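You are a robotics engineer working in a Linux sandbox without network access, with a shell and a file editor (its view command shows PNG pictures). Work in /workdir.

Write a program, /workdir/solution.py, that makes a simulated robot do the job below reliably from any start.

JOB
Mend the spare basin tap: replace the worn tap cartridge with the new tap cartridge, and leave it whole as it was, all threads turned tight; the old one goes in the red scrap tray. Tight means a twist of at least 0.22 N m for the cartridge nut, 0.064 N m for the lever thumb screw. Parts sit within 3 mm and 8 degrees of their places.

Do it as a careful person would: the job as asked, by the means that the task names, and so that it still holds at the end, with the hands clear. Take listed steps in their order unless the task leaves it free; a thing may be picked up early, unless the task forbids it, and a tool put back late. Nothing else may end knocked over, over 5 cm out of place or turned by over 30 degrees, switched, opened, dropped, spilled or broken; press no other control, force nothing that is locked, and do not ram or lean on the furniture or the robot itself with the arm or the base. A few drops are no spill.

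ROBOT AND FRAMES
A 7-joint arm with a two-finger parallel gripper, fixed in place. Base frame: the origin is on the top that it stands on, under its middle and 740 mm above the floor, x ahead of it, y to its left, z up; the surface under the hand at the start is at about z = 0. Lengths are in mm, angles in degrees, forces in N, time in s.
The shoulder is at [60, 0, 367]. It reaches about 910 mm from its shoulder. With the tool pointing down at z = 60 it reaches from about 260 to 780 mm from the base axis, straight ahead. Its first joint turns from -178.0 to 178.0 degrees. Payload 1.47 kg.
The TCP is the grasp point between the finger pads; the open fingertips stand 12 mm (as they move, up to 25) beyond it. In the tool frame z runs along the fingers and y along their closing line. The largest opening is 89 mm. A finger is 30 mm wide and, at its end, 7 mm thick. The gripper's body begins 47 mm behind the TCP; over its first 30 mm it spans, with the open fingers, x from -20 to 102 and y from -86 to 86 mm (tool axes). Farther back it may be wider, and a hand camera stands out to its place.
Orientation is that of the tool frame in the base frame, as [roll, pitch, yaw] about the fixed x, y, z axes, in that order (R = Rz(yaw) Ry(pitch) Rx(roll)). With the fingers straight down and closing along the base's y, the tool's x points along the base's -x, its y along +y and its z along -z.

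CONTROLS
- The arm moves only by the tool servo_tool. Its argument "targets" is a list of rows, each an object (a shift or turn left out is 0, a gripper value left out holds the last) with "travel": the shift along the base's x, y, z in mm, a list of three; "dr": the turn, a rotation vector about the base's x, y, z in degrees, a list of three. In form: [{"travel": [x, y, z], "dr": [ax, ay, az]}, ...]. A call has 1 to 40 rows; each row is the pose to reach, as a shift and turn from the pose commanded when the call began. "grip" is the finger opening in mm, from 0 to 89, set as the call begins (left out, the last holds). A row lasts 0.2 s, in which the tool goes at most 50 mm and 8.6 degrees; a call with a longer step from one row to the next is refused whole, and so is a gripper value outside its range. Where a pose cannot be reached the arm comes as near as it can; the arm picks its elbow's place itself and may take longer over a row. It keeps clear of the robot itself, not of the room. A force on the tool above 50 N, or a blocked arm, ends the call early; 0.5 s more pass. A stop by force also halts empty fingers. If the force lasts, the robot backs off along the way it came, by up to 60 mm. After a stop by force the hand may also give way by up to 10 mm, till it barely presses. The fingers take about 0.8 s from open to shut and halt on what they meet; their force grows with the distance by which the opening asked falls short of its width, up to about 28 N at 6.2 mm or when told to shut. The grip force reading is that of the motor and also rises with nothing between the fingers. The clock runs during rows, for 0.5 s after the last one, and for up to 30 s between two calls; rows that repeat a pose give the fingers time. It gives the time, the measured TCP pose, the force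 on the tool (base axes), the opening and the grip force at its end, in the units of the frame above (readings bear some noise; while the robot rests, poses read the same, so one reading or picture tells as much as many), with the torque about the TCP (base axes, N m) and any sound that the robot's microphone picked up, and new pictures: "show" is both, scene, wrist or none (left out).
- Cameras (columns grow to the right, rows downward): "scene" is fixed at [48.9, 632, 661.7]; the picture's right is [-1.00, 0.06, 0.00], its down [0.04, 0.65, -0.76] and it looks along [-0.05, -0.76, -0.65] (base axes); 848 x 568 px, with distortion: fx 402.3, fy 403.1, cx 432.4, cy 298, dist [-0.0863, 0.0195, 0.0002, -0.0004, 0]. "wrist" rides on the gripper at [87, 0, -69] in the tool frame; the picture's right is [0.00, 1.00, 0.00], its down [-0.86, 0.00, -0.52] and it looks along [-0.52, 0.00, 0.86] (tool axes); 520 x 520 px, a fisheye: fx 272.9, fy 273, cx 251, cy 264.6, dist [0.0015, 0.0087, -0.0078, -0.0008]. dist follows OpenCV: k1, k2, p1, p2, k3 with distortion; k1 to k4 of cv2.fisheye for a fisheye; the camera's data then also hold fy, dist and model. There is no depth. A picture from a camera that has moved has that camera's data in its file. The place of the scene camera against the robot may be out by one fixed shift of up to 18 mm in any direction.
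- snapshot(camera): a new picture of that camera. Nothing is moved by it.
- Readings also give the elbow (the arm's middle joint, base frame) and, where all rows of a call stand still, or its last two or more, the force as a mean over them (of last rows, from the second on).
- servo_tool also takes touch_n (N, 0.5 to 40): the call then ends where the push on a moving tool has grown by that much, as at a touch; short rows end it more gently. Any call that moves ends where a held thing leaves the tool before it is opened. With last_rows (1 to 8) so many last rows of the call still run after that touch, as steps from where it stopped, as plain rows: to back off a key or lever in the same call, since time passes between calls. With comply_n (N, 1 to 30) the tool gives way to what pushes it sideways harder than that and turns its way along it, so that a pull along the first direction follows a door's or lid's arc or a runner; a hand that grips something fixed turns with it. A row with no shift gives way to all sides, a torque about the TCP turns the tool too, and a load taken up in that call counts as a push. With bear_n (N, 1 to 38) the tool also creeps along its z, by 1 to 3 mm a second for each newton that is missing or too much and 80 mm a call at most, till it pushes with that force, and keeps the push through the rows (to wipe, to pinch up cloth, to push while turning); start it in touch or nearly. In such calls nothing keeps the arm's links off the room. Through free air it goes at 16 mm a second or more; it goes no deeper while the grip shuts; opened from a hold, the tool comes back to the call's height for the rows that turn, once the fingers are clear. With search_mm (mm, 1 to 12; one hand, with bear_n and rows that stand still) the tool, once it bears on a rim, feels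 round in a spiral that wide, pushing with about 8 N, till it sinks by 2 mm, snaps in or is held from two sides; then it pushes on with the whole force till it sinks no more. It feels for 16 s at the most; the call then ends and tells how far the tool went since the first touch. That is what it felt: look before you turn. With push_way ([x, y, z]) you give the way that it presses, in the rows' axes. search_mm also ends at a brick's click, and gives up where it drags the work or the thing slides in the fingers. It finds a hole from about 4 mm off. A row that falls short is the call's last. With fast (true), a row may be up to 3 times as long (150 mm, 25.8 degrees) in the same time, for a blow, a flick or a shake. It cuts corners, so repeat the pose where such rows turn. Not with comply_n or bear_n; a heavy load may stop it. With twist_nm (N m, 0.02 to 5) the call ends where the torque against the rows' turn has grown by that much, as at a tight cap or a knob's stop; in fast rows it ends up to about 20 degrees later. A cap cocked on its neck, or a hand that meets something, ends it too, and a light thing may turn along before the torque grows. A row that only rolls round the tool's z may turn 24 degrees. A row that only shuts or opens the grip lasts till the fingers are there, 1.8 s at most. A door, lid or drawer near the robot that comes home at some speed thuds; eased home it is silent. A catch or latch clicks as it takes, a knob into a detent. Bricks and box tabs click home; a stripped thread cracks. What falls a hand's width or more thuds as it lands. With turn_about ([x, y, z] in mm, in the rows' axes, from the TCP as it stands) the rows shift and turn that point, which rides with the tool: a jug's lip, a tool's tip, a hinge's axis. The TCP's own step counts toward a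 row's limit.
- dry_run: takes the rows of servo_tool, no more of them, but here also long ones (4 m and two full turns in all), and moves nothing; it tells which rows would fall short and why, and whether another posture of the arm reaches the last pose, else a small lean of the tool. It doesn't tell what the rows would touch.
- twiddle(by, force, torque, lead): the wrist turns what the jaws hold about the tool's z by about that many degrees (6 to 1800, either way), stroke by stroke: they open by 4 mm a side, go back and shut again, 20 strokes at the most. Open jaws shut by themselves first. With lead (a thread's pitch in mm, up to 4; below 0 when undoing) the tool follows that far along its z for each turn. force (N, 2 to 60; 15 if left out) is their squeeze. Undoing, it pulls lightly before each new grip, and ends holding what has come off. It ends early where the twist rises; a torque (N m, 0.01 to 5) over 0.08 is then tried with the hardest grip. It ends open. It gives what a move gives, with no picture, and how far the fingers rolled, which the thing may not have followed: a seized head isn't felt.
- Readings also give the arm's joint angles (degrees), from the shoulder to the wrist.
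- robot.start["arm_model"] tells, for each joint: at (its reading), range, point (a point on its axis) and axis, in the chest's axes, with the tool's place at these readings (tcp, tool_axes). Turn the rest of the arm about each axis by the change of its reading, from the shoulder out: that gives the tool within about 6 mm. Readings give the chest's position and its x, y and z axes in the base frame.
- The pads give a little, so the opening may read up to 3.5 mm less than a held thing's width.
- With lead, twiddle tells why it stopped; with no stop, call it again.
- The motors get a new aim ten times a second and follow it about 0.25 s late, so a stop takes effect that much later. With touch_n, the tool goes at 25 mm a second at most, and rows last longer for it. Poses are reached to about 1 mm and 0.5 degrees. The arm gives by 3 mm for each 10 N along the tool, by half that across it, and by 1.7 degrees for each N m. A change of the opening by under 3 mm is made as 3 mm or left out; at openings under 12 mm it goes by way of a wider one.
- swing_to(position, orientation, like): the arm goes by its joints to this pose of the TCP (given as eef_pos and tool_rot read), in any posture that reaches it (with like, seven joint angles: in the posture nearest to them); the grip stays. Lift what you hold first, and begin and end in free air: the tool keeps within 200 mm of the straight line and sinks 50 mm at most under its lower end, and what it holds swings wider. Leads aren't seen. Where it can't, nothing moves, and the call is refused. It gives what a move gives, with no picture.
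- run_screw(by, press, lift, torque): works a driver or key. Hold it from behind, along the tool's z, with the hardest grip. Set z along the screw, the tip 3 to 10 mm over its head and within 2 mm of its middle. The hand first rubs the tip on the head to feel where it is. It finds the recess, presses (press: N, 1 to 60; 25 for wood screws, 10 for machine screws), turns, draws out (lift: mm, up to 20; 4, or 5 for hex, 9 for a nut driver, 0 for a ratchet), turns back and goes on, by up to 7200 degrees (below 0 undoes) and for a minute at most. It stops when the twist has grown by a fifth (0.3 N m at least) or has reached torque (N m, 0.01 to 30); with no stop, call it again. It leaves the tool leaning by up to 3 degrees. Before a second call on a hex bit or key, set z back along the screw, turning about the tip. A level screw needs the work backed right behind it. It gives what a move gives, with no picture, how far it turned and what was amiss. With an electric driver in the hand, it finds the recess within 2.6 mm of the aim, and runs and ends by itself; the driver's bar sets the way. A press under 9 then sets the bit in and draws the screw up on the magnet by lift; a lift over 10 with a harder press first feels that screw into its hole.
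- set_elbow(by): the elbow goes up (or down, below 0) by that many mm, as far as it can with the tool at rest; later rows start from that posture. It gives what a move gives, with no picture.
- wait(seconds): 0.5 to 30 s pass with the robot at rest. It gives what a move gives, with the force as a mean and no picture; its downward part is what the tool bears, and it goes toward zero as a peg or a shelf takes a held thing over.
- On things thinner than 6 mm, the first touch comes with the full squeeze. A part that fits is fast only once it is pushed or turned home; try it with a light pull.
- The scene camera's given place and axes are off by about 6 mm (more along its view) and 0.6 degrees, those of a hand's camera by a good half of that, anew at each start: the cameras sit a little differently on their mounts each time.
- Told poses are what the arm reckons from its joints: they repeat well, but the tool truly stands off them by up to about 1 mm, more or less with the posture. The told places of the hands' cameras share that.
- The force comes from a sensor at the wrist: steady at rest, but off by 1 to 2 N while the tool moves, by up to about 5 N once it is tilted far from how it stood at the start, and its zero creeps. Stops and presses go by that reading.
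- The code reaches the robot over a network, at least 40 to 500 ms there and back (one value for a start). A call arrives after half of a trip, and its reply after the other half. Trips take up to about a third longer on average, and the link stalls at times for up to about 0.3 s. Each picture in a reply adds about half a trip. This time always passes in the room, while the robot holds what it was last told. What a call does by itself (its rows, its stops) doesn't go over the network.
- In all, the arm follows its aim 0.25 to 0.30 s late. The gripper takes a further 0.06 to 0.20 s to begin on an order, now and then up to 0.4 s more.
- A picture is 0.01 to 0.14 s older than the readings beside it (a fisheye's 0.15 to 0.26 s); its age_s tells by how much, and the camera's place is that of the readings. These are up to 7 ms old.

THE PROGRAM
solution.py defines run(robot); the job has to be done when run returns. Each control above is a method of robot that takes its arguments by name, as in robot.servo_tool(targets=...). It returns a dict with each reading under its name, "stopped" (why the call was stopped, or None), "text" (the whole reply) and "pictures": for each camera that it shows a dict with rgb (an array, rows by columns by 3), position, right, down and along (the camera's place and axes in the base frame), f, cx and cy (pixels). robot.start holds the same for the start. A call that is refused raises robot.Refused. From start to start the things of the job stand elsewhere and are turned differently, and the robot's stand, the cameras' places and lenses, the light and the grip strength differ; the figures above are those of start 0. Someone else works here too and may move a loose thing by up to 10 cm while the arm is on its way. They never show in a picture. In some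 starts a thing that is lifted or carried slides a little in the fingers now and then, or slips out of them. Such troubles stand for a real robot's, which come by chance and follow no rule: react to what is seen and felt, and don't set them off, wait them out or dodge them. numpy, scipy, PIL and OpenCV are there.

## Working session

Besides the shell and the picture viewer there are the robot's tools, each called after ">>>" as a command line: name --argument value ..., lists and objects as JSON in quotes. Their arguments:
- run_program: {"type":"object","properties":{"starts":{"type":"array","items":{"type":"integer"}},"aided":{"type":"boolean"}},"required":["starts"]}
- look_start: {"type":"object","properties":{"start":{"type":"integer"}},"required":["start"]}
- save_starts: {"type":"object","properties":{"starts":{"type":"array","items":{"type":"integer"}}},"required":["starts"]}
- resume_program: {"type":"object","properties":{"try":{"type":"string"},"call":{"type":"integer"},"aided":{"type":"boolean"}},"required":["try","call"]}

Start 0 reads:
t: 0.0
eef_pos: [366.3, 137.4, 391.0]
tool_rot: [180.0, -0.1, -180.0]
wrist_force: [0.0, 0.0, 0.0]
moment: [0.0, 0.0, 0.0]
opening: 88.8
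grasp_force: 0.0
joint angles: [63.3, -33.5, -30.7, 132.1, -16.7, 78.2, -139.4]
elbow: [28.1, -123.2, 636.1]
chest position: [0.0, 0.0, 367.1]
chest axes: [[1.0, 0.0004, 0.0], [-0.0004, 1.0, 0.0], [0.0, 0.0, 1.0]]
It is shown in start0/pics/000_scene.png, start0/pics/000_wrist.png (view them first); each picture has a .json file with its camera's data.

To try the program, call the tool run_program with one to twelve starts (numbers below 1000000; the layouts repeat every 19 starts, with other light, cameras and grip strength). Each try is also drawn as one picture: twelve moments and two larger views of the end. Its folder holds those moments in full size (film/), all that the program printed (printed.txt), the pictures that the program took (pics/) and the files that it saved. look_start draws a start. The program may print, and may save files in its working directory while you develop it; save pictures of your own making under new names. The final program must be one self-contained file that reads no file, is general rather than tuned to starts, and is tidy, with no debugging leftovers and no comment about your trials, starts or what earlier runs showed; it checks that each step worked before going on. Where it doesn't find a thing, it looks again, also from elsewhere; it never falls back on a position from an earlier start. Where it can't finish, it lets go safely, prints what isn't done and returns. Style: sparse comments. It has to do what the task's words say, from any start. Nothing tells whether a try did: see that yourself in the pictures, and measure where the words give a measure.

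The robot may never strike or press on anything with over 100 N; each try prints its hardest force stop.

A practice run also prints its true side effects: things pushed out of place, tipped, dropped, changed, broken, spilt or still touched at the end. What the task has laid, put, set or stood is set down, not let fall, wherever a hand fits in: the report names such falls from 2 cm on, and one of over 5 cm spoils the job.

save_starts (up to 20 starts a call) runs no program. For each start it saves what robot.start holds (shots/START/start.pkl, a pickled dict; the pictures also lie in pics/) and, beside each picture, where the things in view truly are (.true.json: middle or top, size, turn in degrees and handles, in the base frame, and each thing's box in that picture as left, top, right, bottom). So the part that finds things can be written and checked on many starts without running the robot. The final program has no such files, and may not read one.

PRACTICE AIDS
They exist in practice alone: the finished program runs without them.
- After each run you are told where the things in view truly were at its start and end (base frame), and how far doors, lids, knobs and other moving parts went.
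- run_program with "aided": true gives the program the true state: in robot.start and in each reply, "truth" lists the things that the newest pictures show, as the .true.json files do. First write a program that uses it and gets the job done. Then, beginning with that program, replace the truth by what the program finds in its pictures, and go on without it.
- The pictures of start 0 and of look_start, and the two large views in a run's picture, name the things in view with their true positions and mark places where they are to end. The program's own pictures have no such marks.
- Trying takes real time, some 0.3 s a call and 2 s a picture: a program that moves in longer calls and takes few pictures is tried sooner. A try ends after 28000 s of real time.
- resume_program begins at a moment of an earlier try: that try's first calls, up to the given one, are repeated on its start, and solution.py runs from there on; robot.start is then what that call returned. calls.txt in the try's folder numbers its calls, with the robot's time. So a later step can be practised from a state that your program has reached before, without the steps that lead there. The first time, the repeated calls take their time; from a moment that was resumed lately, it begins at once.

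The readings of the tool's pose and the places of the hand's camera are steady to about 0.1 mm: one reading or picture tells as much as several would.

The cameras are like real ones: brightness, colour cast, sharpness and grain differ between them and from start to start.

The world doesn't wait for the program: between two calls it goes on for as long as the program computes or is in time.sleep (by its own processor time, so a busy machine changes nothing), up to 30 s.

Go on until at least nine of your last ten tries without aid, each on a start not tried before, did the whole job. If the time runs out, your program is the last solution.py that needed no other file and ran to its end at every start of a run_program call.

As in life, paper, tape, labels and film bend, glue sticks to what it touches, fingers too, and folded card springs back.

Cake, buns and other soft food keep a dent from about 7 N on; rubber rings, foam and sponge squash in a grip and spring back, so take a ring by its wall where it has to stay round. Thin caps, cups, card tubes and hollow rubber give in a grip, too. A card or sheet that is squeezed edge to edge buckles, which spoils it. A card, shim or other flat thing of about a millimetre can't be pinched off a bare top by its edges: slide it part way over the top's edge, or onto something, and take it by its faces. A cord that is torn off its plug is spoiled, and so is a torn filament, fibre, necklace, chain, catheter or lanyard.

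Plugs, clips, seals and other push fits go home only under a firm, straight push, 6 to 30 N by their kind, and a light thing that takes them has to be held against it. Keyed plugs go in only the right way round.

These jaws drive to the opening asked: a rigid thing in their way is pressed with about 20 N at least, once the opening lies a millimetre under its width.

```bash
cd /workdir; ls -laR . | head -50; cat start0/pics/*.json; nproc; free -g; python3 -c "import cv2,scipy,numpy;print(cv2.__version__,scipy.__version__,numpy.__version__)"
```

```text
.:
total 16
drwxr-xr-x  4 agent agent 4096 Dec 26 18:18 .
drwxr-xr-x 22 root  root  4096 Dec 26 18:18 ..
drwxr-xr-x  2 agent agent 4096 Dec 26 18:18 pics
drwxr-xr-x  3 agent agent 4096 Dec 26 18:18 start0

./pics:
total 8
drwxr-xr-x 2 agent agent 4096 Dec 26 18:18 .
drwxr-xr-x 4 agent agent 4096 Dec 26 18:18 ..

./start0:
total 12
drwxr-xr-x 3 agent agent 4096 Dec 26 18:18 .
drwxr-xr-x 4 agent agent 4096 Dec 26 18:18 ..
drwxr-xr-x 2 agent agent 4096 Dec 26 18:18 pics

./start0/pics:
total 1124
drwxr-xr-x 2 agent agent   4096 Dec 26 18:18 .
drwxr-xr-x 3 agent agent   4096 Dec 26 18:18 ..
-rw-r--r-- 1 agent agent    272 Jan  1  1970 000_scene.json
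-rw-r--r-- 1 agent agent 728253 Jan  1  1970 000_scene.png
-rw-r--r-- 1 agent agent    271 Jan  1  1970 000_wrist.json
-rw-r--r-- 1 agent agent 404949 Jan  1  1970 000_wrist.png
{"position": [48.9, 632.0, 661.7], "right": [-0.9982, 0.0604, 0.0], "down": [0.0393, 0.6498, -0.7591], "along": [-0.0459, -0.7577, -0.651], "f": 402.3, "cx": 432.4, "cy": 298.0, "fy": 403.1, "dist": [-0.0863, 0.0195, 0.0002, -0.0004, 0], "model": "radial", "age_s": 0.033}{"position": [280.0, 139.4, 459.0], "right": [-0.0005, 1.0, -0.0004], "down": [0.8561, 0.0008, 0.5168], "along": [0.5168, -0.0001, -0.8561], "f": 272.9, "cx": 251.0, "cy": 264.6, "fy": 273.0, "dist": [0.0015, 0.0087, -0.0078, -0.0008], "model": "fisheye", "age_s": 0.224}2
               total        used        free      shared  buff/cache   available
Mem:               3           0           3           0           0           3
Swap:              0           0           0
4.12.0 1.16.1 2.3.5
```

View /workdir/start0/pics/000_scene.png

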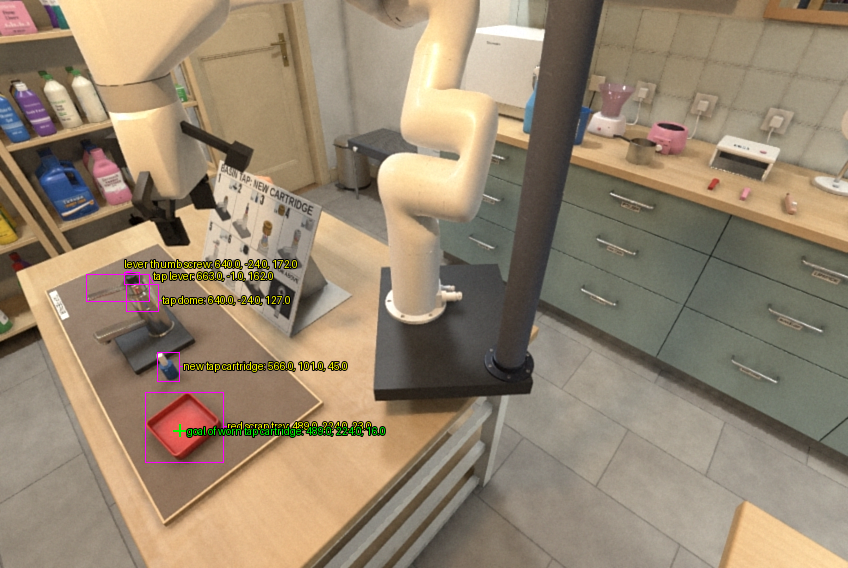

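View /workdir/start0/pics/000_wrist.png

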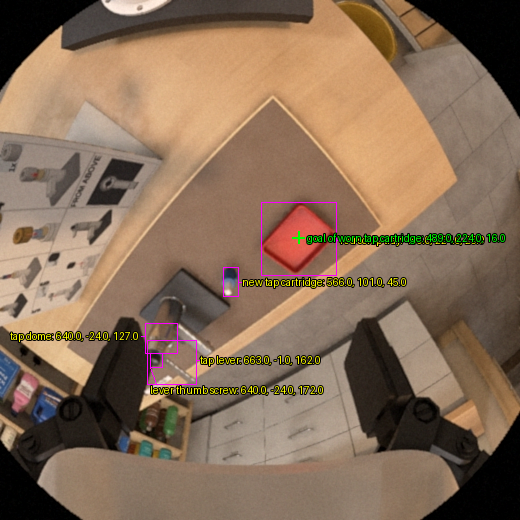

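>>> save_starts --starts '[0,1,2,3,4,5,6,7,8,9,10,11,12,13,14,15,16,17,18]'

```text
shots/0: start.pkl, pics/000_scene.true.json, pics/000_wrist.true.json
shots/1: start.pkl, pics/000_scene.true.json, pics/000_wrist.true.json
shots/2: start.pkl, pics/000_scene.true.json, pics/000_wrist.true.json
shots/3: start.pkl, pics/000_scene.true.json, pics/000_wrist.true.json
shots/4: start.pkl, pics/000_scene.true.json, pics/000_wrist.true.json
shots/5: start.pkl, pics/000_scene.true.json, pics/000_wrist.true.json
shots/6: start.pkl, pics/000_scene.true.json, pics/000_wrist.true.json
shots/7: start.pkl, pics/000_scene.true.json, pics/000_wrist.true.json
shots/8: start.pkl, pics/000_scene.true.json, pics/000_wrist.true.json
shots/9: start.pkl, pics/000_scene.true.json, pics/000_wrist.true.json
shots/10: start.pkl, pics/000_scene.true.json, pics/000_wrist.true.json
shots/11: start.pkl, pics/000_scene.true.json, pics/000_wrist.true.json
shots/12: start.pkl, pics/000_scene.true.json, pics/000_wrist.true.json
shots/13: start.pkl, pics/000_scene.true.json, pics/000_wrist.true.json
shots/14: start.pkl, pics/000_scene.true.json, pics/000_wrist.true.json
shots/15: start.pkl, pics/000_scene.true.json, pics/000_wrist.true.json
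shots/16: start.pkl, pics/000_scene.true.json, pics/000_wrist.true.json
shots/17: start.pkl, pics/000_scene.true.json, pics/000_wrist.true.json
shots/18: start.pkl, pics/000_scene.true.json, pics/000_wrist.true.json
```

```bash
cd /workdir; ls -R shots/0; cat shots/0/pics/*.true.json; python3 -c "
import pickle
d=pickle.load(open('shots/0/start.pkl','rb'))
for k,v in d.items():
    if k=='pictures':
        for c,p in v.items(): print(c,{a:(b if a!='rgb' else b.shape) for a,b in p.items()})
    else: print(k,repr(v))
"
```

```text
shots/0:
pics
start.pkl

shots/0/pics:
000_scene.json
000_scene.png
000_scene.true.json
000_wrist.json
000_wrist.png
000_wrist.true.json
{"time_s": 0.0, "things": [{"name": "new tap cartridge", "centre": [566.0, 101.0, 45.0], "size": [25.0, 28.0, 65.0], "yaw": -155.0, "tilt": 0, "foot_top_z": [12.0, 77.0], "box": [157, 352, 179, 381]}, {"name": "tap dome", "centre": [640.0, -24.0, 127.0], "size": [49.0, 48.0, 39.0], "yaw": 135.0, "tilt": 0, "foot_top_z": [107.0, 146.0], "box": [126, 284, 158, 311]}, {"name": "tap lever", "centre": [663.0, -1.0, 162.0], "size": [42.0, 105.0, 30.0], "yaw": 135.0, "tilt": 0, "foot_top_z": [147.0, 176.0], "box": [86, 274, 149, 301]}, {"name": "lever thumb screw", "centre": [640.0, -24.0, 172.0], "size": [22.0, 22.0, 20.0], "yaw": 135.0, "tilt": 0, "foot_top_z": [162.0, 182.0], "box": [124, 272, 139, 284]}, {"name": "red scrap tray inside", "top": [489.0, 224.0, 16.0], "size": [100.0, 80.0], "yaw": -38.0}, {"name": "red scrap tray", "centre": [489.0, 224.0, 23.0], "size": [110.0, 90.0, 22.0], "yaw": -38.0, "tilt": 0, "foot_top_z": [12.0, 34.0], "box": [145, 392, 223, 462]}]}{"time_s": 0.0, "things": [{"name": "new tap cartridge", "centre": [566.0, 101.0, 45.0], "size": [25.0, 28.0, 65.0], "yaw": -155.0, "tilt": 0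, "foot_top_z": [12.0, 77.0], "box": [223, 267, 238, 296]}, {"name": "tap dome", "centre": [640.0, -24.0, 127.0], "size": [49.0, 48.0, 39.0], "yaw": 135.0, "tilt": 0, "foot_top_z": [107.0, 146.0], "box": [145, 323, 177, 353]}, {"name": "tap lever", "centre": [663.0, -1.0, 162.0], "size": [42.0, 105.0, 30.0], "yaw": 135.0, "tilt": 0, "foot_top_z": [147.0, 176.0], "box": [147, 340, 196, 384]}, {"name": "lever thumb screw", "centre": [640.0, -24.0, 172.0], "size": [22.0, 22.0, 20.0], "yaw": 135.0, "tilt": 0, "foot_top_z": [162.0, 182.0], "box": [150, 353, 162, 367]}, {"name": "red scrap tray inside", "top": [489.0, 224.0, 16.0], "size": [100.0, 80.0], "yaw": -38.0}, {"name": "red scrap tray", "centre": [489.0, 224.0, 23.0], "size": [110.0, 90.0, 22.0], "yaw": -38.0, "tilt": 0, "foot_top_z": [12.0, 34.0], "box": [261, 202, 336, 275]}]}stopped None
text 't: 0.0\neef_pos: [366.3, 137.4, 391.0]\ntool_rot: [180.0, -0.1, -180.0]\nwrist_force: [0.0, 0.0, 0.0]\nmoment: [0.0, 0.0, 0.0]\nopening: 88.8\ngrasp_force: 0.0\njoint angles: [63.3, -33.5, -30.7, 132.1, -16.7, 78.2, -139.4]\nelbow: [28.1, -123.2, 636.1]\nchest position: [0.0, 0.0, 367.1]\nchest axes: [[1.0, 0.0004, 0.0], [-0.0004, 1.0, 0.0], [0.0, 0.0, 1.0]]'
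t 0.0
eef_pos [366.3, 137.4, 391.0]
tool_rot [180.0, -0.1, -180.0]
wrist_force [0.0, 0.0, 0.0]
moment [0.0, 0.0, 0.0]
opening 88.8
grasp_force 0.0
joint angles [63.3, -33.5, -30.7, 132.1, -16.7, 78.2, -139.4]
elbow [28.1, -123.2, 636.1]
chest position [0.0, 0.0, 367.1]
chest axes [[1.0, 0.0004, 0.0], [-0.0004, 1.0, 0.0], [0.0, 0.0, 1.0]]
scene {'position': array([ 48.9, 632. , 661.7]), 'right': array([-0.9982,  0.0604,  0.    ]), 'down': array([ 0.0393,  0.6498, -0.7591]), 'along': array([-0.0459, -0.7577, -0.651 ]), 'f': 402.3, 'cx': 432.4, 'cy': 298.0, 'fy': 403.1, 'dist': array([-0.0863,  0.0195,  0.0002, -0.0004,  0.    ]), 'model': 'radial', 'age_s': 0.033, 'rgb': (568, 848, 3)}
wrist {'position': array([280. , 139.4, 459. ]), 'right': array([-5.e-04,  1.e+00, -4.e-04]), 'down': array([8.561e-01, 8.000e-04, 5.168e-01]), 'along': array([ 5.168e-01, -1.000e-04, -8.561e-01]), 'f': 272.9, 'cx': 251.0, 'cy': 264.6, 'fy': 273.0, 'dist': array([ 0.0015,  0.0087, -0.0078, -0.0008]), 'model': 'fisheye', 'age_s': 0.224, 'rgb': (520, 520, 3)}
arm_model {'at': [63.3, -33.49, -30.66, 132.08, -16.67, 78.17, -139.42], 'range': [[-175.0, 175.0], [-116.0, 118.0], [-175.0, 175.0], [-3.0, 181.0], [-175.0, 175.0], [-95.0, 178.0], [-175.0, 175.0]], 'point': [[60.0, 0.0, 0.0], [60.0, 0.0, 0.0], [-12.6, -144.4, 244.4], [28.2, -122.8, 269.3], [309.0, 88.1, 271.1], [309.0, 88.1, 271.1], [366.6, 137.4, 174.0]], 'axis': [[0.0, 0.0, 1.0], [-0.8933, 0.4494, 0.0], [-0.2479, -0.4929, 0.834], [-0.5774, 0.7665, 0.2813], [0.7435, 0.636, -0.2067], [-0.6499, 0.76, 0.0008], [-0.0018, -0.0005, -1.0]], 'slides': [False, False, False, False, False, False, False], 'tcp': [366.3, 137.3, 24.2], 'tool_axes': [[-1.0, 0.0009, 0.0018], [0.0009, 1.0, -0.0005], [-0.0018, -0.0005, -1.0]]}
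```

```bash
cd /workdir; python3 -c "
import pickle,json,cv2,numpy as np
ims=[];ws=[]
for s in range(19):
    d=pickle.load(open(f'shots/{s}/start.pkl','rb'))
    T={}
    for c in ('scene','wrist'):
        for t in json.load(open(f'shots/{s}/pics/000_{c}.true.json'))['things']: T[t['name']]=t
    print(s,d['eef_pos'],d['tool_rot'],d['joint angles'],d['pictures']['scene']['position'],d['pictures']['scene']['rgb'].shape,d['pictures']['wrist']['rgb'].shape,d['pictures']['wrist']['f'])
    for n,t in T.items():
        if 'centre' in t: print('    ',n,t['centre'],t['size'],t['yaw'],t['foot_top_z'])
    ims.append(d['pictures']['scene']['rgb']);ws.append(d['pictures']['wrist']['rgb'])
ims.append(ims[0]*0);ws.append(ws[0]*0)
for k in range(2):
    cv2.imwrite(f'/tmp/sc{k}.png',np.vstack([np.hstack([cv2.resize(i,(636,426)) for i in ims[k*9+r*3:k*9+r*3+3]]) for r in range(3)])[...,::-1])
cv2.imwrite('/tmp/wr.png',np.vstack([np.hstack([cv2.resize(i,(400,400)) for i in ws[r*5:r*5+5]]) for r in range(4)])[...,::-1])
"
```

```text
0 [366.3, 137.4, 391.0] [180.0, -0.1, -180.0] [63.3, -33.5, -30.7, 132.1, -16.7, 78.2, -139.4] [ 48.9 632.  661.7] (568, 848, 3) (520, 520, 3) 272.9
     new tap cartridge [566.0, 101.0, 45.0] [25.0, 28.0, 65.0] -155.0 [12.0, 77.0]
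     tap dome [640.0, -24.0, 127.0] [49.0, 48.0, 39.0] 135.0 [107.0, 146.0]
     tap lever [663.0, -1.0, 162.0] [42.0, 105.0, 30.0] 135.0 [147.0, 176.0]
     lever thumb screw [640.0, -24.0, 172.0] [22.0, 22.0, 20.0] 135.0 [162.0, 182.0]
     red scrap tray [489.0, 224.0, 23.0] [110.0, 90.0, 22.0] -38.0 [12.0, 34.0]
1 [437.4, -184.8, 341.4] [180.0, 0.0, 180.0] [-51.7, -10.9, 24.0, 125.2, 4.9, 64.8, 149.8] [227.8 630.3 666.2] (568, 848, 3) (520, 520, 3) 272.9
     new tap cartridge [484.0, 140.0, 45.0] [25.0, 28.0, 65.0] 67.0 [12.0, 77.0]
     tap dome [605.0, 82.0, 127.0] [49.0, 48.0, 39.0] 135.0 [107.0, 146.0]
     tap lever [628.0, 105.0, 162.0] [42.0, 105.0, 30.0] 135.0 [147.0, 176.0]
     lever thumb screw [605.0, 82.0, 172.0] [22.0, 22.0, 20.0] 135.0 [162.0, 182.0]
     tap leaflet [351.0, -171.0, 133.0] [420.0, 193.0, 265.0] 147.0 [0.0, 265.0]
2 [399.0, -148.9, 396.7] [179.9, 0.1, -179.9] [-30.0, -21.2, 5.2, 126.4, 2.1, 74.7, 154.3] [ 64.9 489.6 821.7] (568, 848, 3) (520, 520, 3) 272.9
     new tap cartridge [407.0, 231.0, 45.0] [25.0, 28.0, 65.0] 54.0 [12.0, 77.0]
     tap dome [569.0, 117.0, 127.0] [49.0, 48.0, 39.0] 135.0 [107.0, 146.0]
     tap lever [592.0, 140.0, 162.0] [42.0, 105.0, 30.0] 135.0 [147.0, 176.0]
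     lever thumb screw [569.0, 117.0, 172.0] [22.0, 22.0, 20.0] 135.0 [162.0, 182.0]
3 [429.9, -170.8, 373.2] [180.0, 0.0, -180.0] [-37.7, -13.7, 11.7, 123.3, 2.9, 70.1, 152.7] [ 64.2 494.2 819. ] (568, 848, 3) (520, 520, 3) 272.9
     new tap cartridge [531.0, 205.0, 45.0] [25.0, 28.0, 65.0] -105.0 [12.0, 77.0]
     tap dome [640.0, 46.0, 127.0] [49.0, 48.0, 39.0] 135.0 [107.0, 146.0]
     tap lever [663.0, 69.0, 162.0] [42.0, 105.0, 30.0] 135.0 [147.0, 176.0]
     lever thumb screw [640.0, 46.0, 172.0] [22.0, 22.0, 20.0] 135.0 [162.0, 182.0]
     tap leaflet [380.0, -151.0, 133.0] [420.0, 193.0, 265.0] 120.0 [0.0, 265.0]
4 [444.2, 188.8, 350.2] [-180.0, 0.0, 180.0] [64.8, -11.0, -36.1, 122.5, -7.0, 66.6, -148.0] [  44.8 -486.6  818.2] (568, 848, 3) (520, 520, 3) 272.9
     new tap cartridge [468.0, 46.0, 45.0] [25.0, 28.0, 65.0] -159.0 [12.0, 77.0]
     tap dome [569.0, 46.0, 127.0] [49.0, 48.0, 39.0] 135.0 [107.0, 146.0]
     tap lever [592.0, 69.0, 162.0] [42.0, 105.0, 30.0] 135.0 [147.0, 176.0]
     lever thumb screw [569.0, 46.0, 172.0] [22.0, 22.0, 20.0] 135.0 [162.0, 182.0]
     red scrap tray [318.0, 247.0, 23.0] [110.0, 90.0, 22.0] 135.0 [12.0, 34.0]
     spare basin tap [596.0, 73.0, 66.0] [170.0, 156.0, 107.0] 135.0 [12.0, 119.0]
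     tap repair board [580.0, 57.0, 6.0] [840.0, 310.0, 12.0] 135.0 [0.0, 12.0]
     tap leaflet [402.0, -158.0, 133.0] [420.0, 193.0, 265.0] 135.0 [0.0, 265.0]
5 [378.0, 330.9, 411.1] [180.0, 0.0, -180.0] [39.9, -4.0, 5.9, 107.5, 0.4, 76.5, -134.2] [  51.5 -479.1  665.7] (568, 848, 3) (520, 520, 3) 272.9
     new tap cartridge [525.0, 128.0, 45.0] [25.0, 28.0, 65.0] 33.0 [12.0, 77.0]
     tap dome [640.0, -24.0, 127.0] [49.0, 48.0, 39.0] 135.0 [107.0, 146.0]
     tap lever [663.0, -1.0, 162.0] [42.0, 105.0, 30.0] 135.0 [147.0, 176.0]
     lever thumb screw [640.0, -24.0, 172.0] [22.0, 22.0, 20.0] 135.0 [162.0, 182.0]
     red scrap tray [489.0, 222.0, 23.0] [110.0, 90.0, 22.0] -148.0 [12.0, 34.0]
6 [342.5, -311.2, 416.5] [180.0, 0.0, -179.9] [-43.9, -11.5, -3.4, 114.4, -0.7, 77.1, 132.8] [ 57.5 481.8 663.7] (568, 848, 3) (520, 520, 3) 272.9
     new tap cartridge [454.0, 80.0, 45.0] [25.0, 28.0, 65.0] 21.0 [12.0, 77.0]
     tap dome [605.0, -60.0, 127.0] [49.0, 48.0, 39.0] 135.0 [107.0, 146.0]
     tap lever [628.0, -37.0, 162.0] [42.0, 105.0, 30.0] 135.0 [147.0, 176.0]
     lever thumb screw [605.0, -60.0, 172.0] [22.0, 22.0, 20.0] 135.0 [162.0, 182.0]
     tap leaflet [367.0, -226.0, 133.0] [420.0, 193.0, 265.0] 140.0 [0.0, 265.0]
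7 [381.5, 88.4, 413.4] [-180.0, 0.0, -179.9] [65.2, -37.8, -36.5, 128.4, -21.5, 84.0, -142.8] [ 235.7 -484.7  667.7] (568, 848, 3) (520, 520, 3) 272.9
     new tap cartridge [395.0, 180.0, 45.0] [25.0, 28.0, 65.0] 0.0 [12.0, 77.0]
     tap dome [569.0, 46.0, 127.0] [49.0, 48.0, 39.0] 135.0 [107.0, 146.0]
     tap lever [592.0, 69.0, 162.0] [42.0, 105.0, 30.0] 135.0 [147.0, 176.0]
     lever thumb screw [569.0, 46.0, 172.0] [22.0, 22.0, 20.0] 135.0 [162.0, 182.0]
     spare basin tap [596.0, 73.0, 66.0] [170.0, 156.0, 107.0] 135.0 [12.0, 119.0]
     red scrap tray [318.0, 248.0, 23.0] [110.0, 90.0, 22.0] 135.0 [12.0, 34.0]
     tap leaflet [314.0, -202.0, 133.0] [420.0, 193.0, 265.0] 132.0 [0.0, 265.0]
8 [370.4, 336.7, 373.7] [179.9, 0.1, -179.9] [42.7, -3.9, 4.5, 113.6, 0.3, 70.2, -133.0] [ 58.9 500.6 815.2] (568, 848, 3) (520, 520, 3) 272.9
     new tap cartridge [275.0, 565.0, 45.0] [25.0, 28.0, 65.0] 3.0 [12.0, 77.0]
     tap dome [520.0, 485.0, 127.0] [49.0, 48.0, 39.0] 180.0 [107.0, 146.0]
     tap lever [520.0, 518.0, 162.0] [42.0, 105.0, 30.0] 180.0 [147.0, 176.0]
     lever thumb screw [520.0, 485.0, 172.0] [22.0, 22.0, 20.0] 180.0 [162.0, 182.0]
     tap leaflet [471.0, 135.0, 133.0] [420.0, 193.0, 265.0] 172.0 [0.0, 265.0]
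     spare basin tap [520.0, 523.0, 66.0] [170.0, 156.0, 107.0] 180.0 [12.0, 119.0]
     red scrap tray [200.0, 450.0, 23.0] [110.0, 90.0, 22.0] 180.0 [12.0, 34.0]
     tap repair board [520.0, 500.0, 6.0] [840.0, 310.0, 12.0] 180.0 [0.0, 12.0]
9 [372.3, -199.6, 441.3] [179.8, 0.1, 180.0] [-40.8, -21.0, 6.6, 118.9, 2.6, 82.0, 145.0] [ 50.6 629.5 665.1] (568, 848, 3) (520, 520, 3) 272.9
     new tap cartridge [571.0, 37.0, 45.0] [25.0, 28.0, 65.0] 10.0 [12.0, 77.0]
     tap dome [711.0, -25.0, 127.0] [49.0, 48.0, 39.0] 135.0 [107.0, 146.0]
     tap lever [734.0, -2.0, 162.0] [42.0, 105.0, 30.0] 135.0 [147.0, 176.0]
     lever thumb screw [711.0, -25.0, 172.0] [22.0, 22.0, 20.0] 135.0 [162.0, 182.0]
     tap leaflet [478.0, -242.0, 133.0] [420.0, 193.0, 265.0] 119.0 [0.0, 265.0]
10 [415.0, 83.1, 437.7] [-180.0, 0.0, -180.0] [85.7, -42.7, -49.5, 118.5, -31.0, 92.1, -136.2] [ 47.9 636.2 817.9] (568, 848, 3) (520, 520, 3) 272.9
     new tap cartridge [593.0, 220.0, 45.0] [25.0, 28.0, 65.0] -90.0 [12.0, 77.0]
     tap dome [605.0, 11.0, 127.0] [49.0, 48.0, 39.0] 135.0 [107.0, 146.0]
     tap lever [628.0, 34.0, 162.0] [42.0, 105.0, 30.0] 135.0 [147.0, 176.0]
     lever thumb screw [605.0, 11.0, 172.0] [22.0, 22.0, 20.0] 135.0 [162.0, 182.0]
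     red scrap tray [353.0, 212.0, 23.0] [110.0, 90.0, 22.0] 135.0 [12.0, 34.0]
     tap leaflet [337.0, -182.0, 133.0] [420.0, 193.0, 265.0] 142.0 [0.0, 265.0]
11 [395.1, 359.1, 345.2] [180.0, 0.0, -179.9] [41.3, 3.5, 5.8, 109.8, -0.4, 66.7, -132.8] [  58.5 -488.5  818.2] (568, 848, 3) (520, 520, 3) 272.9
     new tap cartridge [519.0, 144.0, 45.0] [25.0, 28.0, 65.0] 44.0 [12.0, 77.0]
     tap dome [675.0, 11.0, 127.0] [49.0, 48.0, 39.0] 135.0 [107.0, 146.0]
     tap lever [698.0, 34.0, 162.0] [42.0, 105.0, 30.0] 135.0 [147.0, 176.0]
     lever thumb screw [675.0, 11.0, 172.0] [22.0, 22.0, 20.0] 135.0 [162.0, 182.0]
     red scrap tray [424.0, 212.0, 23.0] [110.0, 90.0, 22.0] 135.0 [12.0, 34.0]
12 [216.4, 442.4, 406.8] [-180.0, 0.0, -180.0] [63.5, -2.1, 6.9, 106.1, 0.3, 75.9, -109.7] [ 232.9 -486.9  822.1] (568, 848, 3) (520, 520, 3) 272.9
     new tap cartridge [353.0, 474.0, 45.0] [25.0, 28.0, 65.0] -102.0 [12.0, 77.0]
     tap dome [520.0, 485.0, 127.0] [49.0, 48.0, 39.0] 180.0 [107.0, 146.0]
     tap lever [520.0, 518.0, 162.0] [42.0, 105.0, 30.0] 180.0 [147.0, 176.0]
     lever thumb screw [520.0, 485.0, 172.0] [22.0, 22.0, 20.0] 180.0 [162.0, 182.0]
     red scrap tray [249.0, 530.0, 23.0] [110.0, 90.0, 22.0] 145.0 [12.0, 34.0]
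13 [362.3, 392.1, 405.9] [-179.9, 0.0, -179.9] [45.4, 3.1, 7.2, 100.3, -0.5, 76.7, -127.3] [ 59.7 491.5 657.2] (568, 848, 3) (520, 520, 3) 272.9
     new tap cartridge [537.0, 181.0, 45.0] [25.0, 28.0, 65.0] 180.0 [12.0, 77.0]
     tap dome [640.0, 46.0, 127.0] [49.0, 48.0, 39.0] 135.0 [107.0, 146.0]
     tap lever [663.0, 69.0, 162.0] [42.0, 105.0, 30.0] 135.0 [147.0, 176.0]
     lever thumb screw [640.0, 46.0, 172.0] [22.0, 22.0, 20.0] 135.0 [162.0, 182.0]
     red scrap tray [389.0, 248.0, 23.0] [110.0, 90.0, 22.0] 135.0 [12.0, 34.0]
14 [409.9, 342.4, 387.6] [180.0, 0.0, 180.0] [37.2, 2.1, 7.3, 104.5, -0.3, 73.4, -135.5] [  54.9 -483.5  820.7] (568, 848, 3) (520, 520, 3) 272.9
     new tap cartridge [545.0, 50.0, 45.0] [25.0, 28.0, 65.0] 72.0 [12.0, 77.0]
     tap dome [605.0, -60.0, 127.0] [49.0, 48.0, 39.0] 135.0 [107.0, 146.0]
     tap lever [628.0, -37.0, 162.0] [42.0, 105.0, 30.0] 135.0 [147.0, 176.0]
     lever thumb screw [605.0, -60.0, 172.0] [22.0, 22.0, 20.0] 135.0 [162.0, 182.0]
     red scrap tray [353.0, 142.0, 23.0] [110.0, 90.0, 22.0] 135.0 [12.0, 34.0]
15 [385.2, -234.5, 424.6] [-180.0, 0.0, -179.9] [-42.2, -15.3, 5.5, 116.6, 1.5, 78.6, 142.8] [ 62.7 634.7 824.1] (568, 848, 3) (520, 520, 3) 272.9
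     new tap cartridge [479.0, 125.0, 45.0] [25.0, 28.0, 65.0] -3.0 [12.0, 77.0]
     tap dome [534.0, 11.0, 127.0] [49.0, 48.0, 39.0] 135.0 [107.0, 146.0]
     tap lever [557.0, 34.0, 162.0] [42.0, 105.0, 30.0] 135.0 [147.0, 176.0]
     lever thumb screw [534.0, 11.0, 172.0] [22.0, 22.0, 20.0] 135.0 [162.0, 182.0]
     tap leaflet [357.0, -263.0, 133.0] [420.0, 193.0, 265.0] 127.0 [0.0, 265.0]
16 [377.9, 104.3, 445.3] [180.0, 0.0, -180.0] [66.6, -36.0, -34.2, 122.9, -19.3, 88.2, -141.6] [ 68.1 643.5 663.1] (568, 848, 3) (520, 520, 3) 272.9
     new tap cartridge [565.0, 334.0, 45.0] [25.0, 28.0, 65.0] -112.0 [12.0, 77.0]
     tap dome [605.0, 82.0, 127.0] [49.0, 48.0, 39.0] 135.0 [107.0, 146.0]
     tap lever [628.0, 105.0, 162.0] [42.0, 105.0, 30.0] 135.0 [147.0, 176.0]
     lever thumb screw [605.0, 82.0, 172.0] [22.0, 22.0, 20.0] 135.0 [162.0, 182.0]
     tap leaflet [386.0, -148.0, 133.0] [420.0, 193.0, 265.0] 153.0 [0.0, 265.0]
17 [364.7, -57.3, 425.4] [-179.9, 0.0, -179.9] [67.2, -60.4, -44.2, 127.1, -38.3, 101.5, -147.5] [ 234.  -481.9  670.5] (568, 848, 3) (520, 520, 3) 272.9
     new tap cartridge [523.0, 148.0, 45.0] [25.0, 28.0, 65.0] 73.0 [12.0, 77.0]
     tap dome [640.0, -24.0, 127.0] [49.0, 48.0, 39.0] 135.0 [107.0, 146.0]
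     tap lever [663.0, -1.0, 162.0] [42.0, 105.0, 30.0] 135.0 [147.0, 176.0]
     lever thumb screw [640.0, -24.0, 172.0] [22.0, 22.0, 20.0] 135.0 [162.0, 182.0]
     tap leaflet [400.0, -260.0, 133.0] [420.0, 193.0, 265.0] 119.0 [0.0, 265.0]
18 [307.9, 413.7, 411.4] [-180.0, 0.0, -179.9] [52.5, 0.5, 6.6, 102.4, -0.1, 77.1, -121.0] [ 64.2 500.7 658.1] (568, 848, 3) (520, 520, 3) 272.9
     new tap cartridge [383.0, 490.0, 45.0] [25.0, 28.0, 65.0] 142.0 [12.0, 77.0]
     tap dome [520.0, 485.0, 127.0] [49.0, 48.0, 39.0] 180.0 [107.0, 146.0]
     tap lever [520.0, 518.0, 162.0] [42.0, 105.0, 30.0] 180.0 [147.0, 176.0]
     lever thumb screw [520.0, 485.0, 172.0] [22.0, 22.0, 20.0] 180.0 [162.0, 182.0]
     red scrap tray [200.0, 450.0, 23.0] [110.0, 90.0, 22.0] 180.0 [12.0, 34.0]
     tap leaflet [482.0, 179.0, 133.0] [420.0, 193.0, 265.0] 177.0 [0.0, 265.0]
     spare basin tap [520.0, 523.0, 66.0] [170.0, 156.0, 107.0] 180.0 [12.0, 119.0]
```

View /tmp/sc0.png

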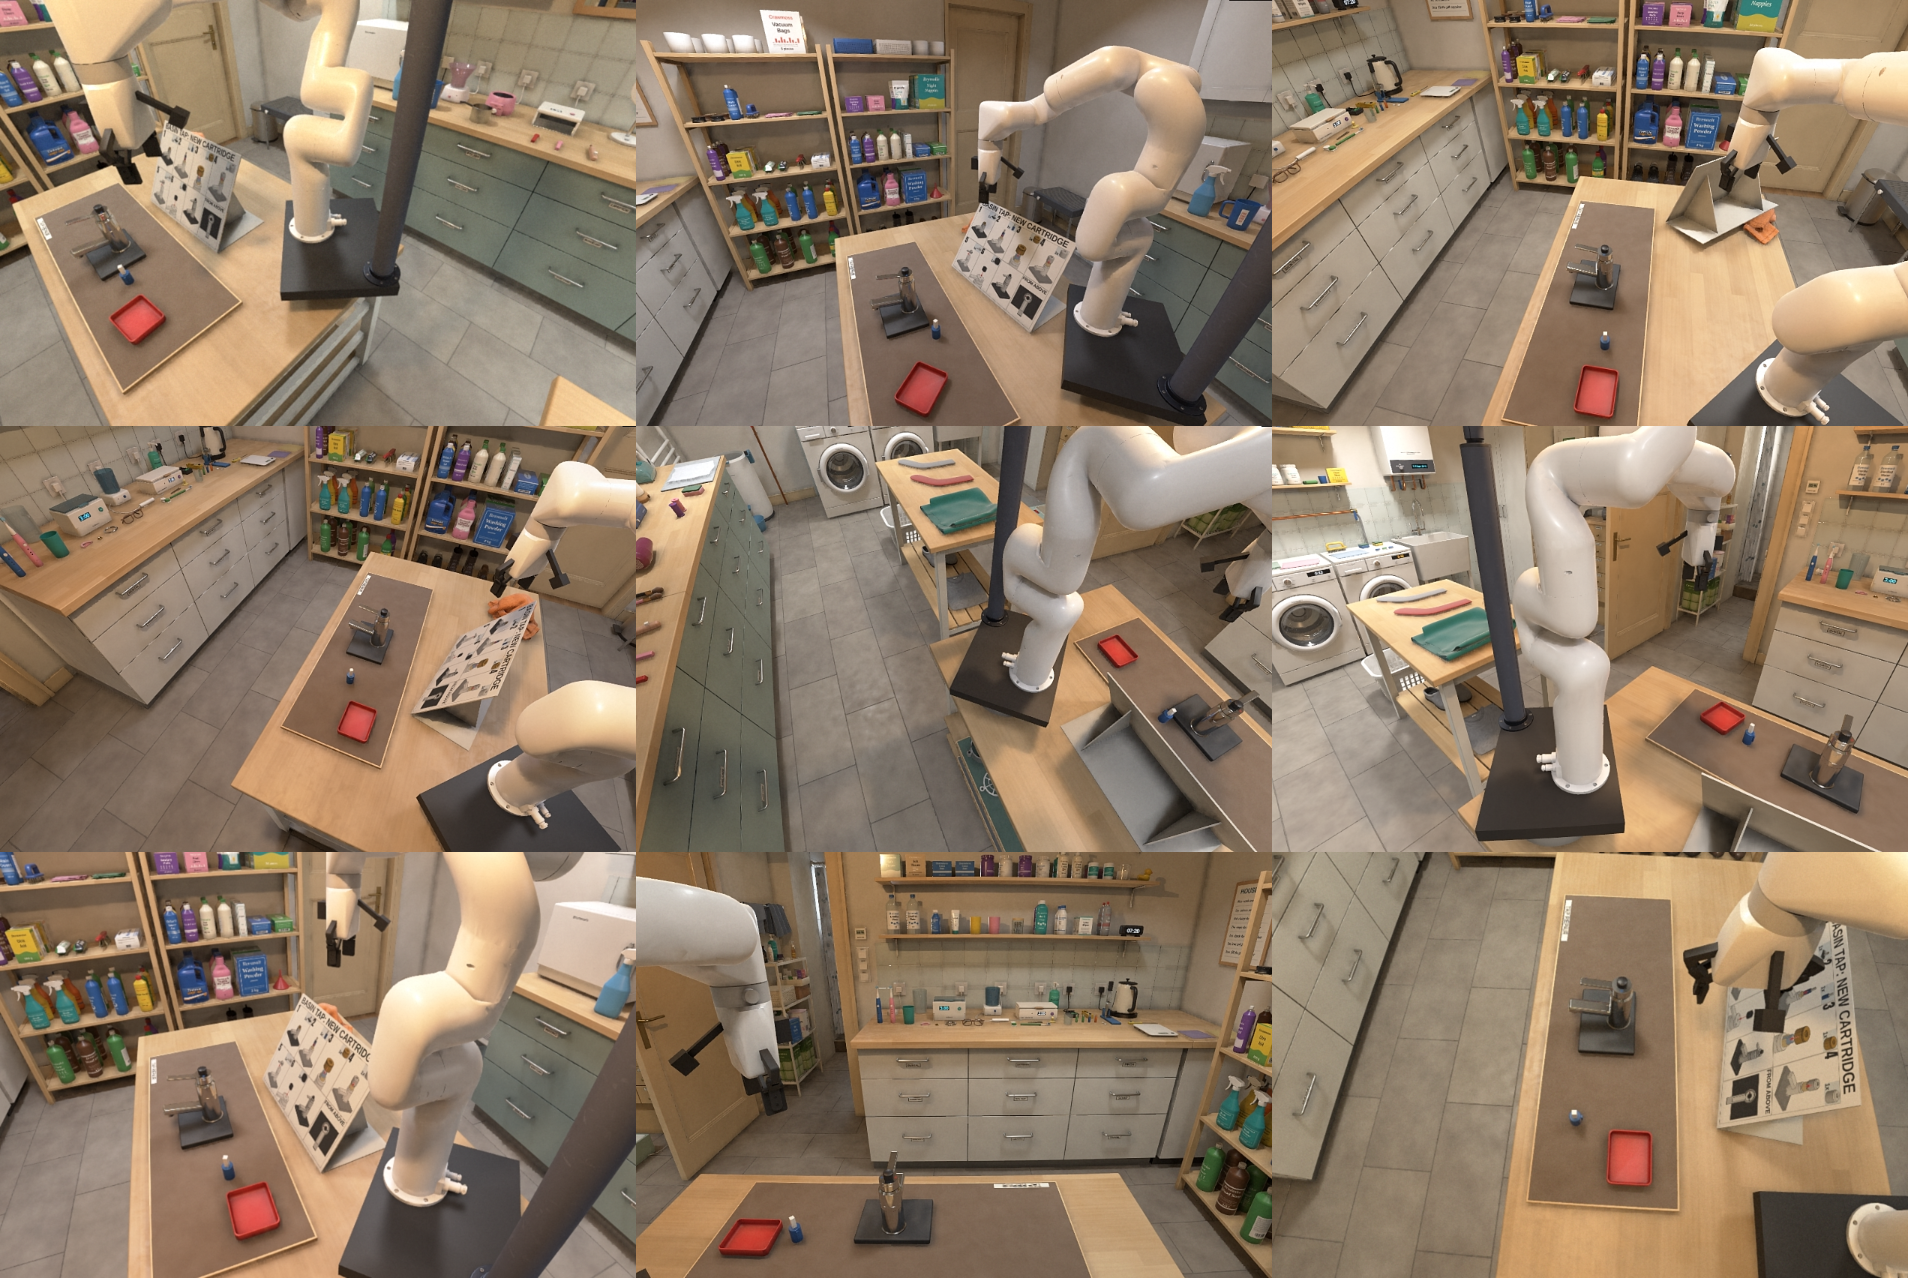

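View /tmp/wr.png

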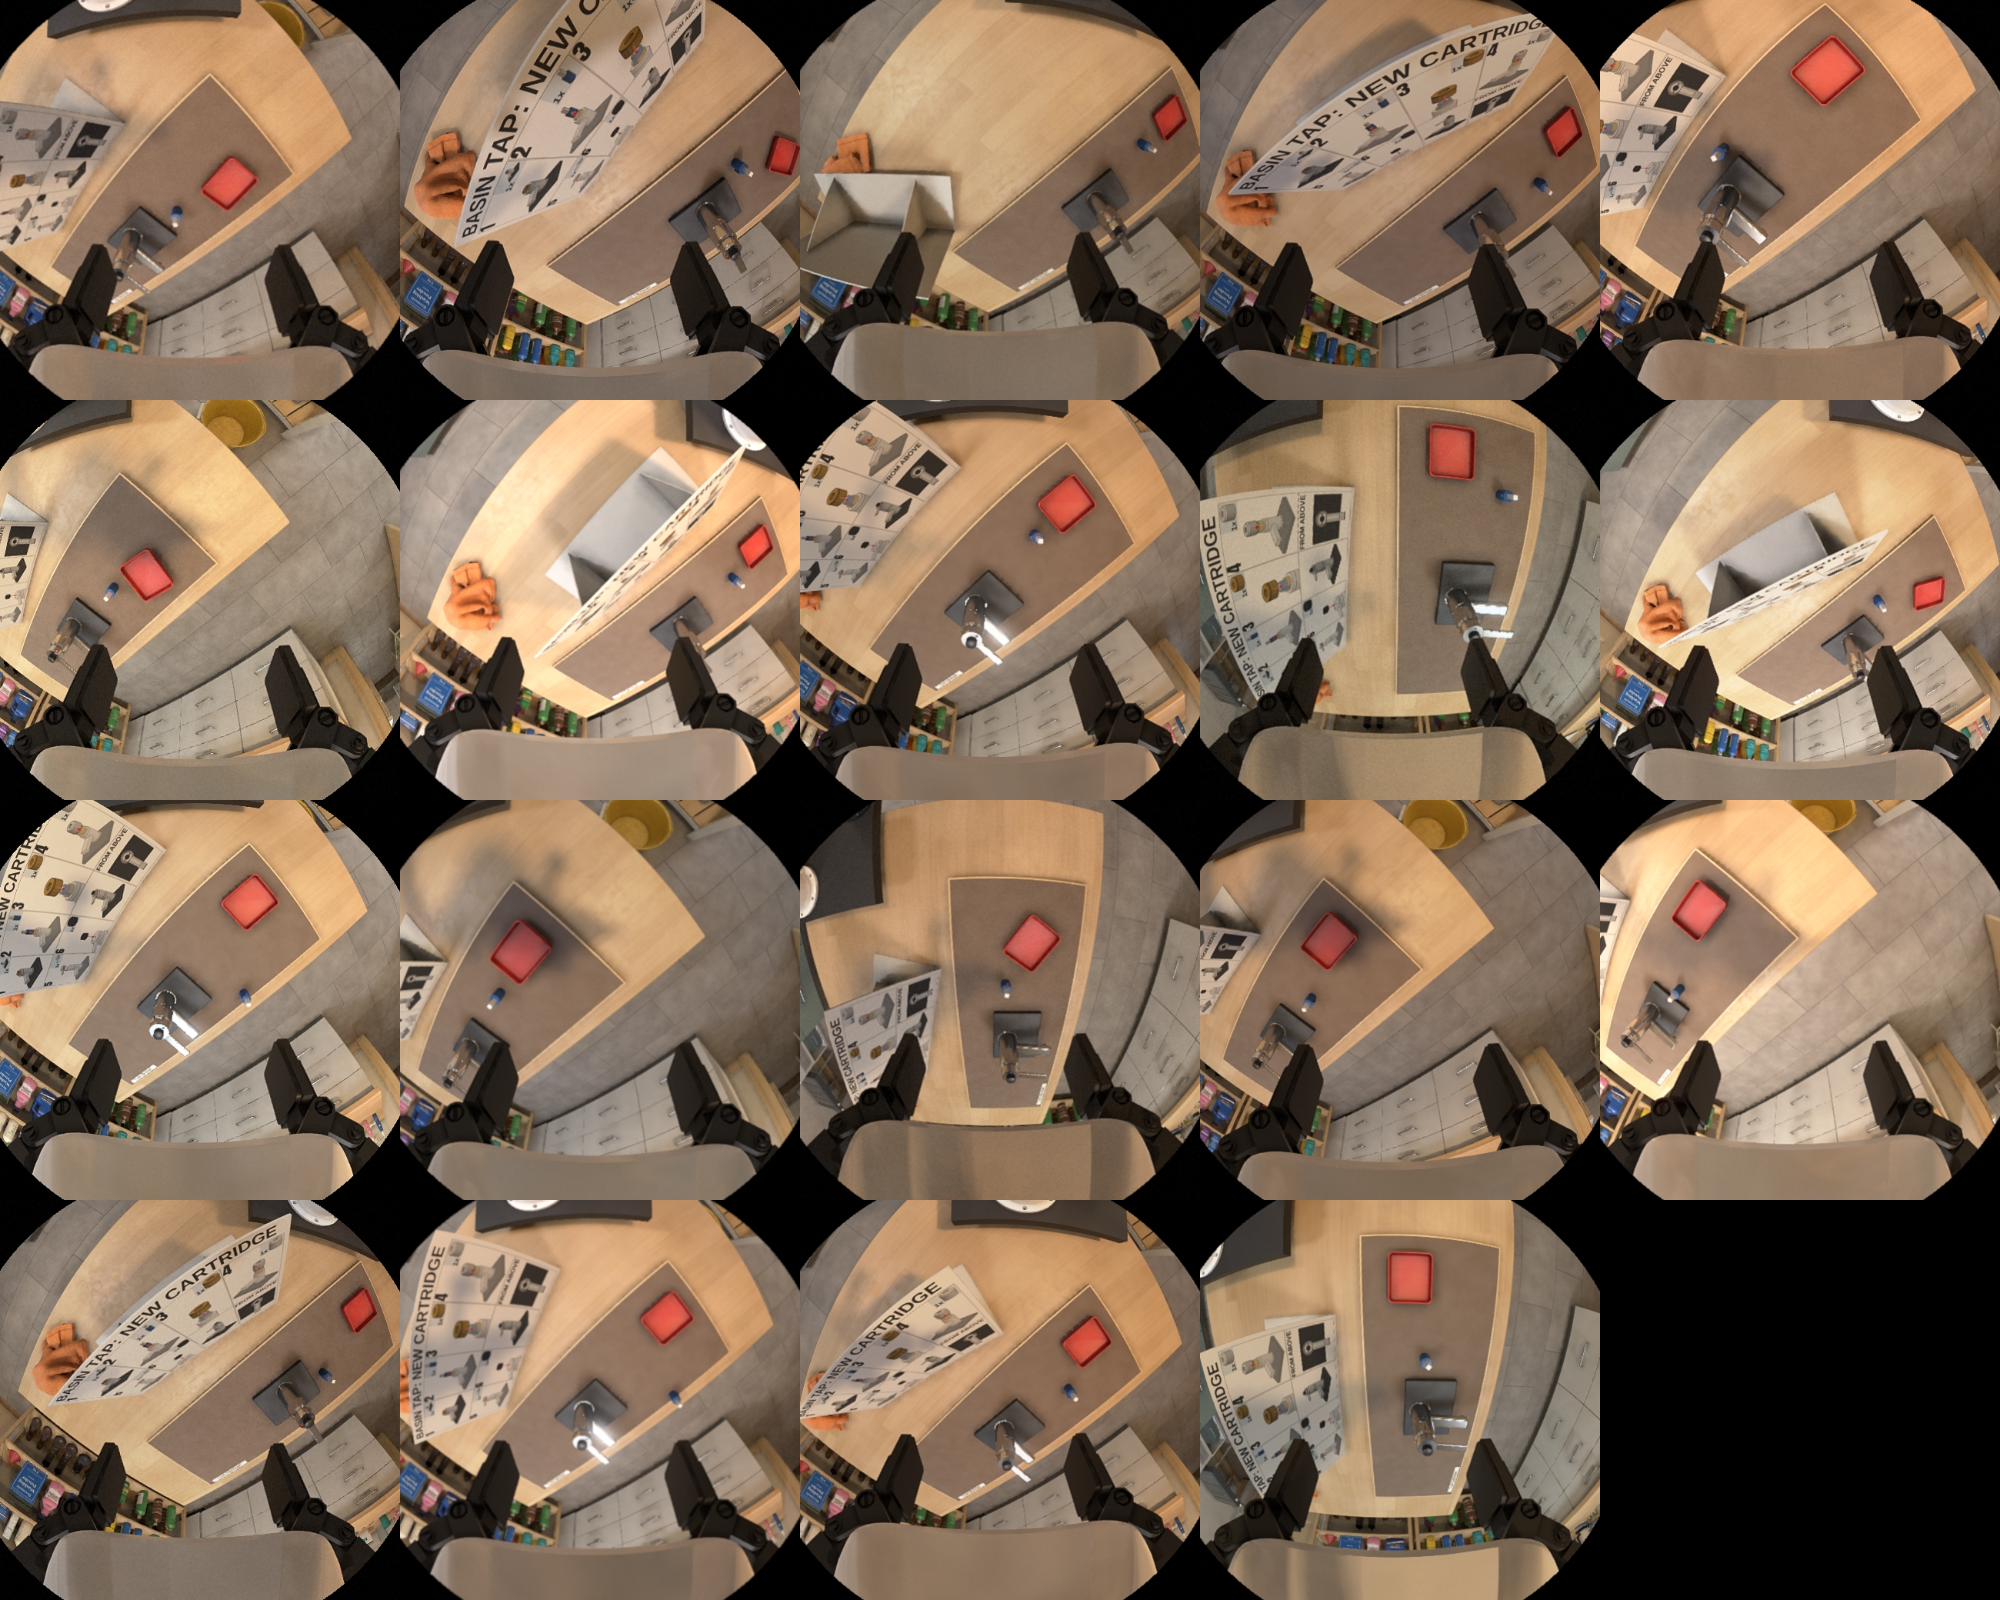

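```bash
mkdir -p /workdir/dev && cd /workdir && cat > dev/base.py <<'EOF'
import numpy as np, cv2, pickle
from scipy.spatial.transform import Rotation as Rot

def down(yaw):
    return Rot.from_euler('z', yaw, degrees=True) * Rot.from_euler('xyz', [180, 0, 180], degrees=True)

class Arm:
    def __init__(s, robot):
        s.r = robot; s.last = robot.start; s.n = 0
    @property
    def p(s): return np.array(s.last['eef_pos'], float)
    @property
    def R(s): return Rot.from_euler('xyz', s.last['tool_rot'], degrees=True)
    def log(s, tag=''):
        r = s.last
        print(tag, 't', r['t'], 'p', r['eef_pos'], 'rot', r['tool_rot'], 'F', r['wrist_force'], 'M', r['moment'], 'op', r['opening'], r['grasp_force'], 'j7', r['joint angles'][6], 'stop', r['stopped'])
    def call(s, name, **k):
        s.last = getattr(s.r, name)(**k); return s.last
    def go(s, p=None, R=None, step=40, dstep=8, hold=0, **k):
        d = np.zeros(3) if p is None else np.array(p, float) - s.p
        w = np.zeros(3) if R is None else np.degrees((R * s.R.inv()).as_rotvec())
        n = int(max(1, np.ceil(np.linalg.norm(d) / step), np.ceil(np.linalg.norm(w) / dstep)))
        rows = [dict(travel=(d * i / n).tolist(), dr=(w * i / n).tolist()) for i in range(1, n + 1)]
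        rows += [rows[-1]] * hold
        return s.call('servo_tool', targets=rows, **k)
    def snap(s, tag, cam='wrist'):
        r = s.r.snapshot(camera=cam)
        pic = r['pictures'][cam]
        pickle.dump(dict(pic=pic, p=s.p, rot=s.last['tool_rot'], truth=r.get('truth'), opening=s.last['opening']), open(f'{tag}.pkl', 'wb'))
        return pic
    def view(s, target, yaw, dist, pitch=0):
        R = Rot.from_euler('z', yaw, degrees=True) * Rot.from_euler('y', -pitch, degrees=True) * down(0)
        cam = np.array(target, float) - dist * R.apply([-0.517, 0, 0.856])
        return cam - R.apply([87, 0, -69]), R
EOF
cat > dev/e1.py <<'EOF'
def run(robot):
    a = Arm(robot)
    c = np.array([402,-158,133.]); n=np.array([.707,.707,0]); u=np.array([.707,-.707,0])
    a.go([444,100,380], down(-70)); a.log()
    a.go([500,0,380], down(-135)); a.log()
    c2=c+n*30
    p,R=a.view(c2,-135,300,10); print(p); a.go(p,R,hold=2); a.log(); a.snap('l0')
    k=0
    for dz in (50,-40):
      for du in ((130,0,-130) if dz>0 else (-130,0,130)):
        p,R=a.view(c2+u*du+[0,0,dz]-n*dz*.45,-135,200,10); print(p); a.go(p,R,hold=2); a.log(); k+=1; a.snap(f'l{k}')
    print(a.last['text'])
EOF
cat dev/base.py dev/e1.py > solution.py; python3 -c "
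exec(open('dev/base.py').read())
class R: start={}
a=Arm(R())
c = np.array([402,-158,133.]); n=np.array([.707,.707,0]); u=np.array([.707,-.707,0]);c2=c+n*30
for dz in (50,-40):
  for du in (130,0,-130):
    p,R_=a.view(c2+u*du+[0,0,dz]-n*dz*.45,-135,200,10); print(p, (p-c)@n, R_.apply([0,0,1]))
"
```

```text
[ 523.18178711 -220.63821289  280.79952224] 41.39030696912456 [-0.1227878  -0.1227878  -0.98480775]
[ 431.27178711 -128.72821289  280.79952224] 41.39030696912454 [-0.1227878  -0.1227878  -0.98480775]
[339.36178711 -36.81821289 280.79952224] 41.39030696912452 [-0.1227878  -0.1227878  -0.98480775]
[ 551.81528711 -192.00471289  190.79952224] 81.87807596912458 [-0.1227878  -0.1227878  -0.98480775]
[ 459.90528711 -100.09471289  190.79952224] 81.8780759691246 [-0.1227878  -0.1227878  -0.98480775]
[367.99528711  -8.18471289 190.79952224] 81.87807596912452 [-0.1227878  -0.1227878  -0.98480775]
```

>>> look_start --start 4

```text
t: 0.0
eef_pos: [444.2, 188.8, 350.2]
tool_rot: [-180.0, 0.0, 180.0]
wrist_force: [0.0, 0.0, 0.0]
moment: [0.0, 0.0, 0.0]
opening: 88.9
grasp_force: 0.1
joint angles: [64.8, -11.0, -36.1, 122.5, -7.0, 66.6, -148.0]
elbow: [82.0, -25.9, 663.0]
chest position: [0.1, 0.0, 367.1]
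chest axes: [[1.0, 0.0, 0.0], [0.0, 1.0, 0.0], [0.0, 0.0, 1.0]]
pictures: runs/002_start4/pics/000_scene.png, runs/002_start4/pics/000_wrist.png
```

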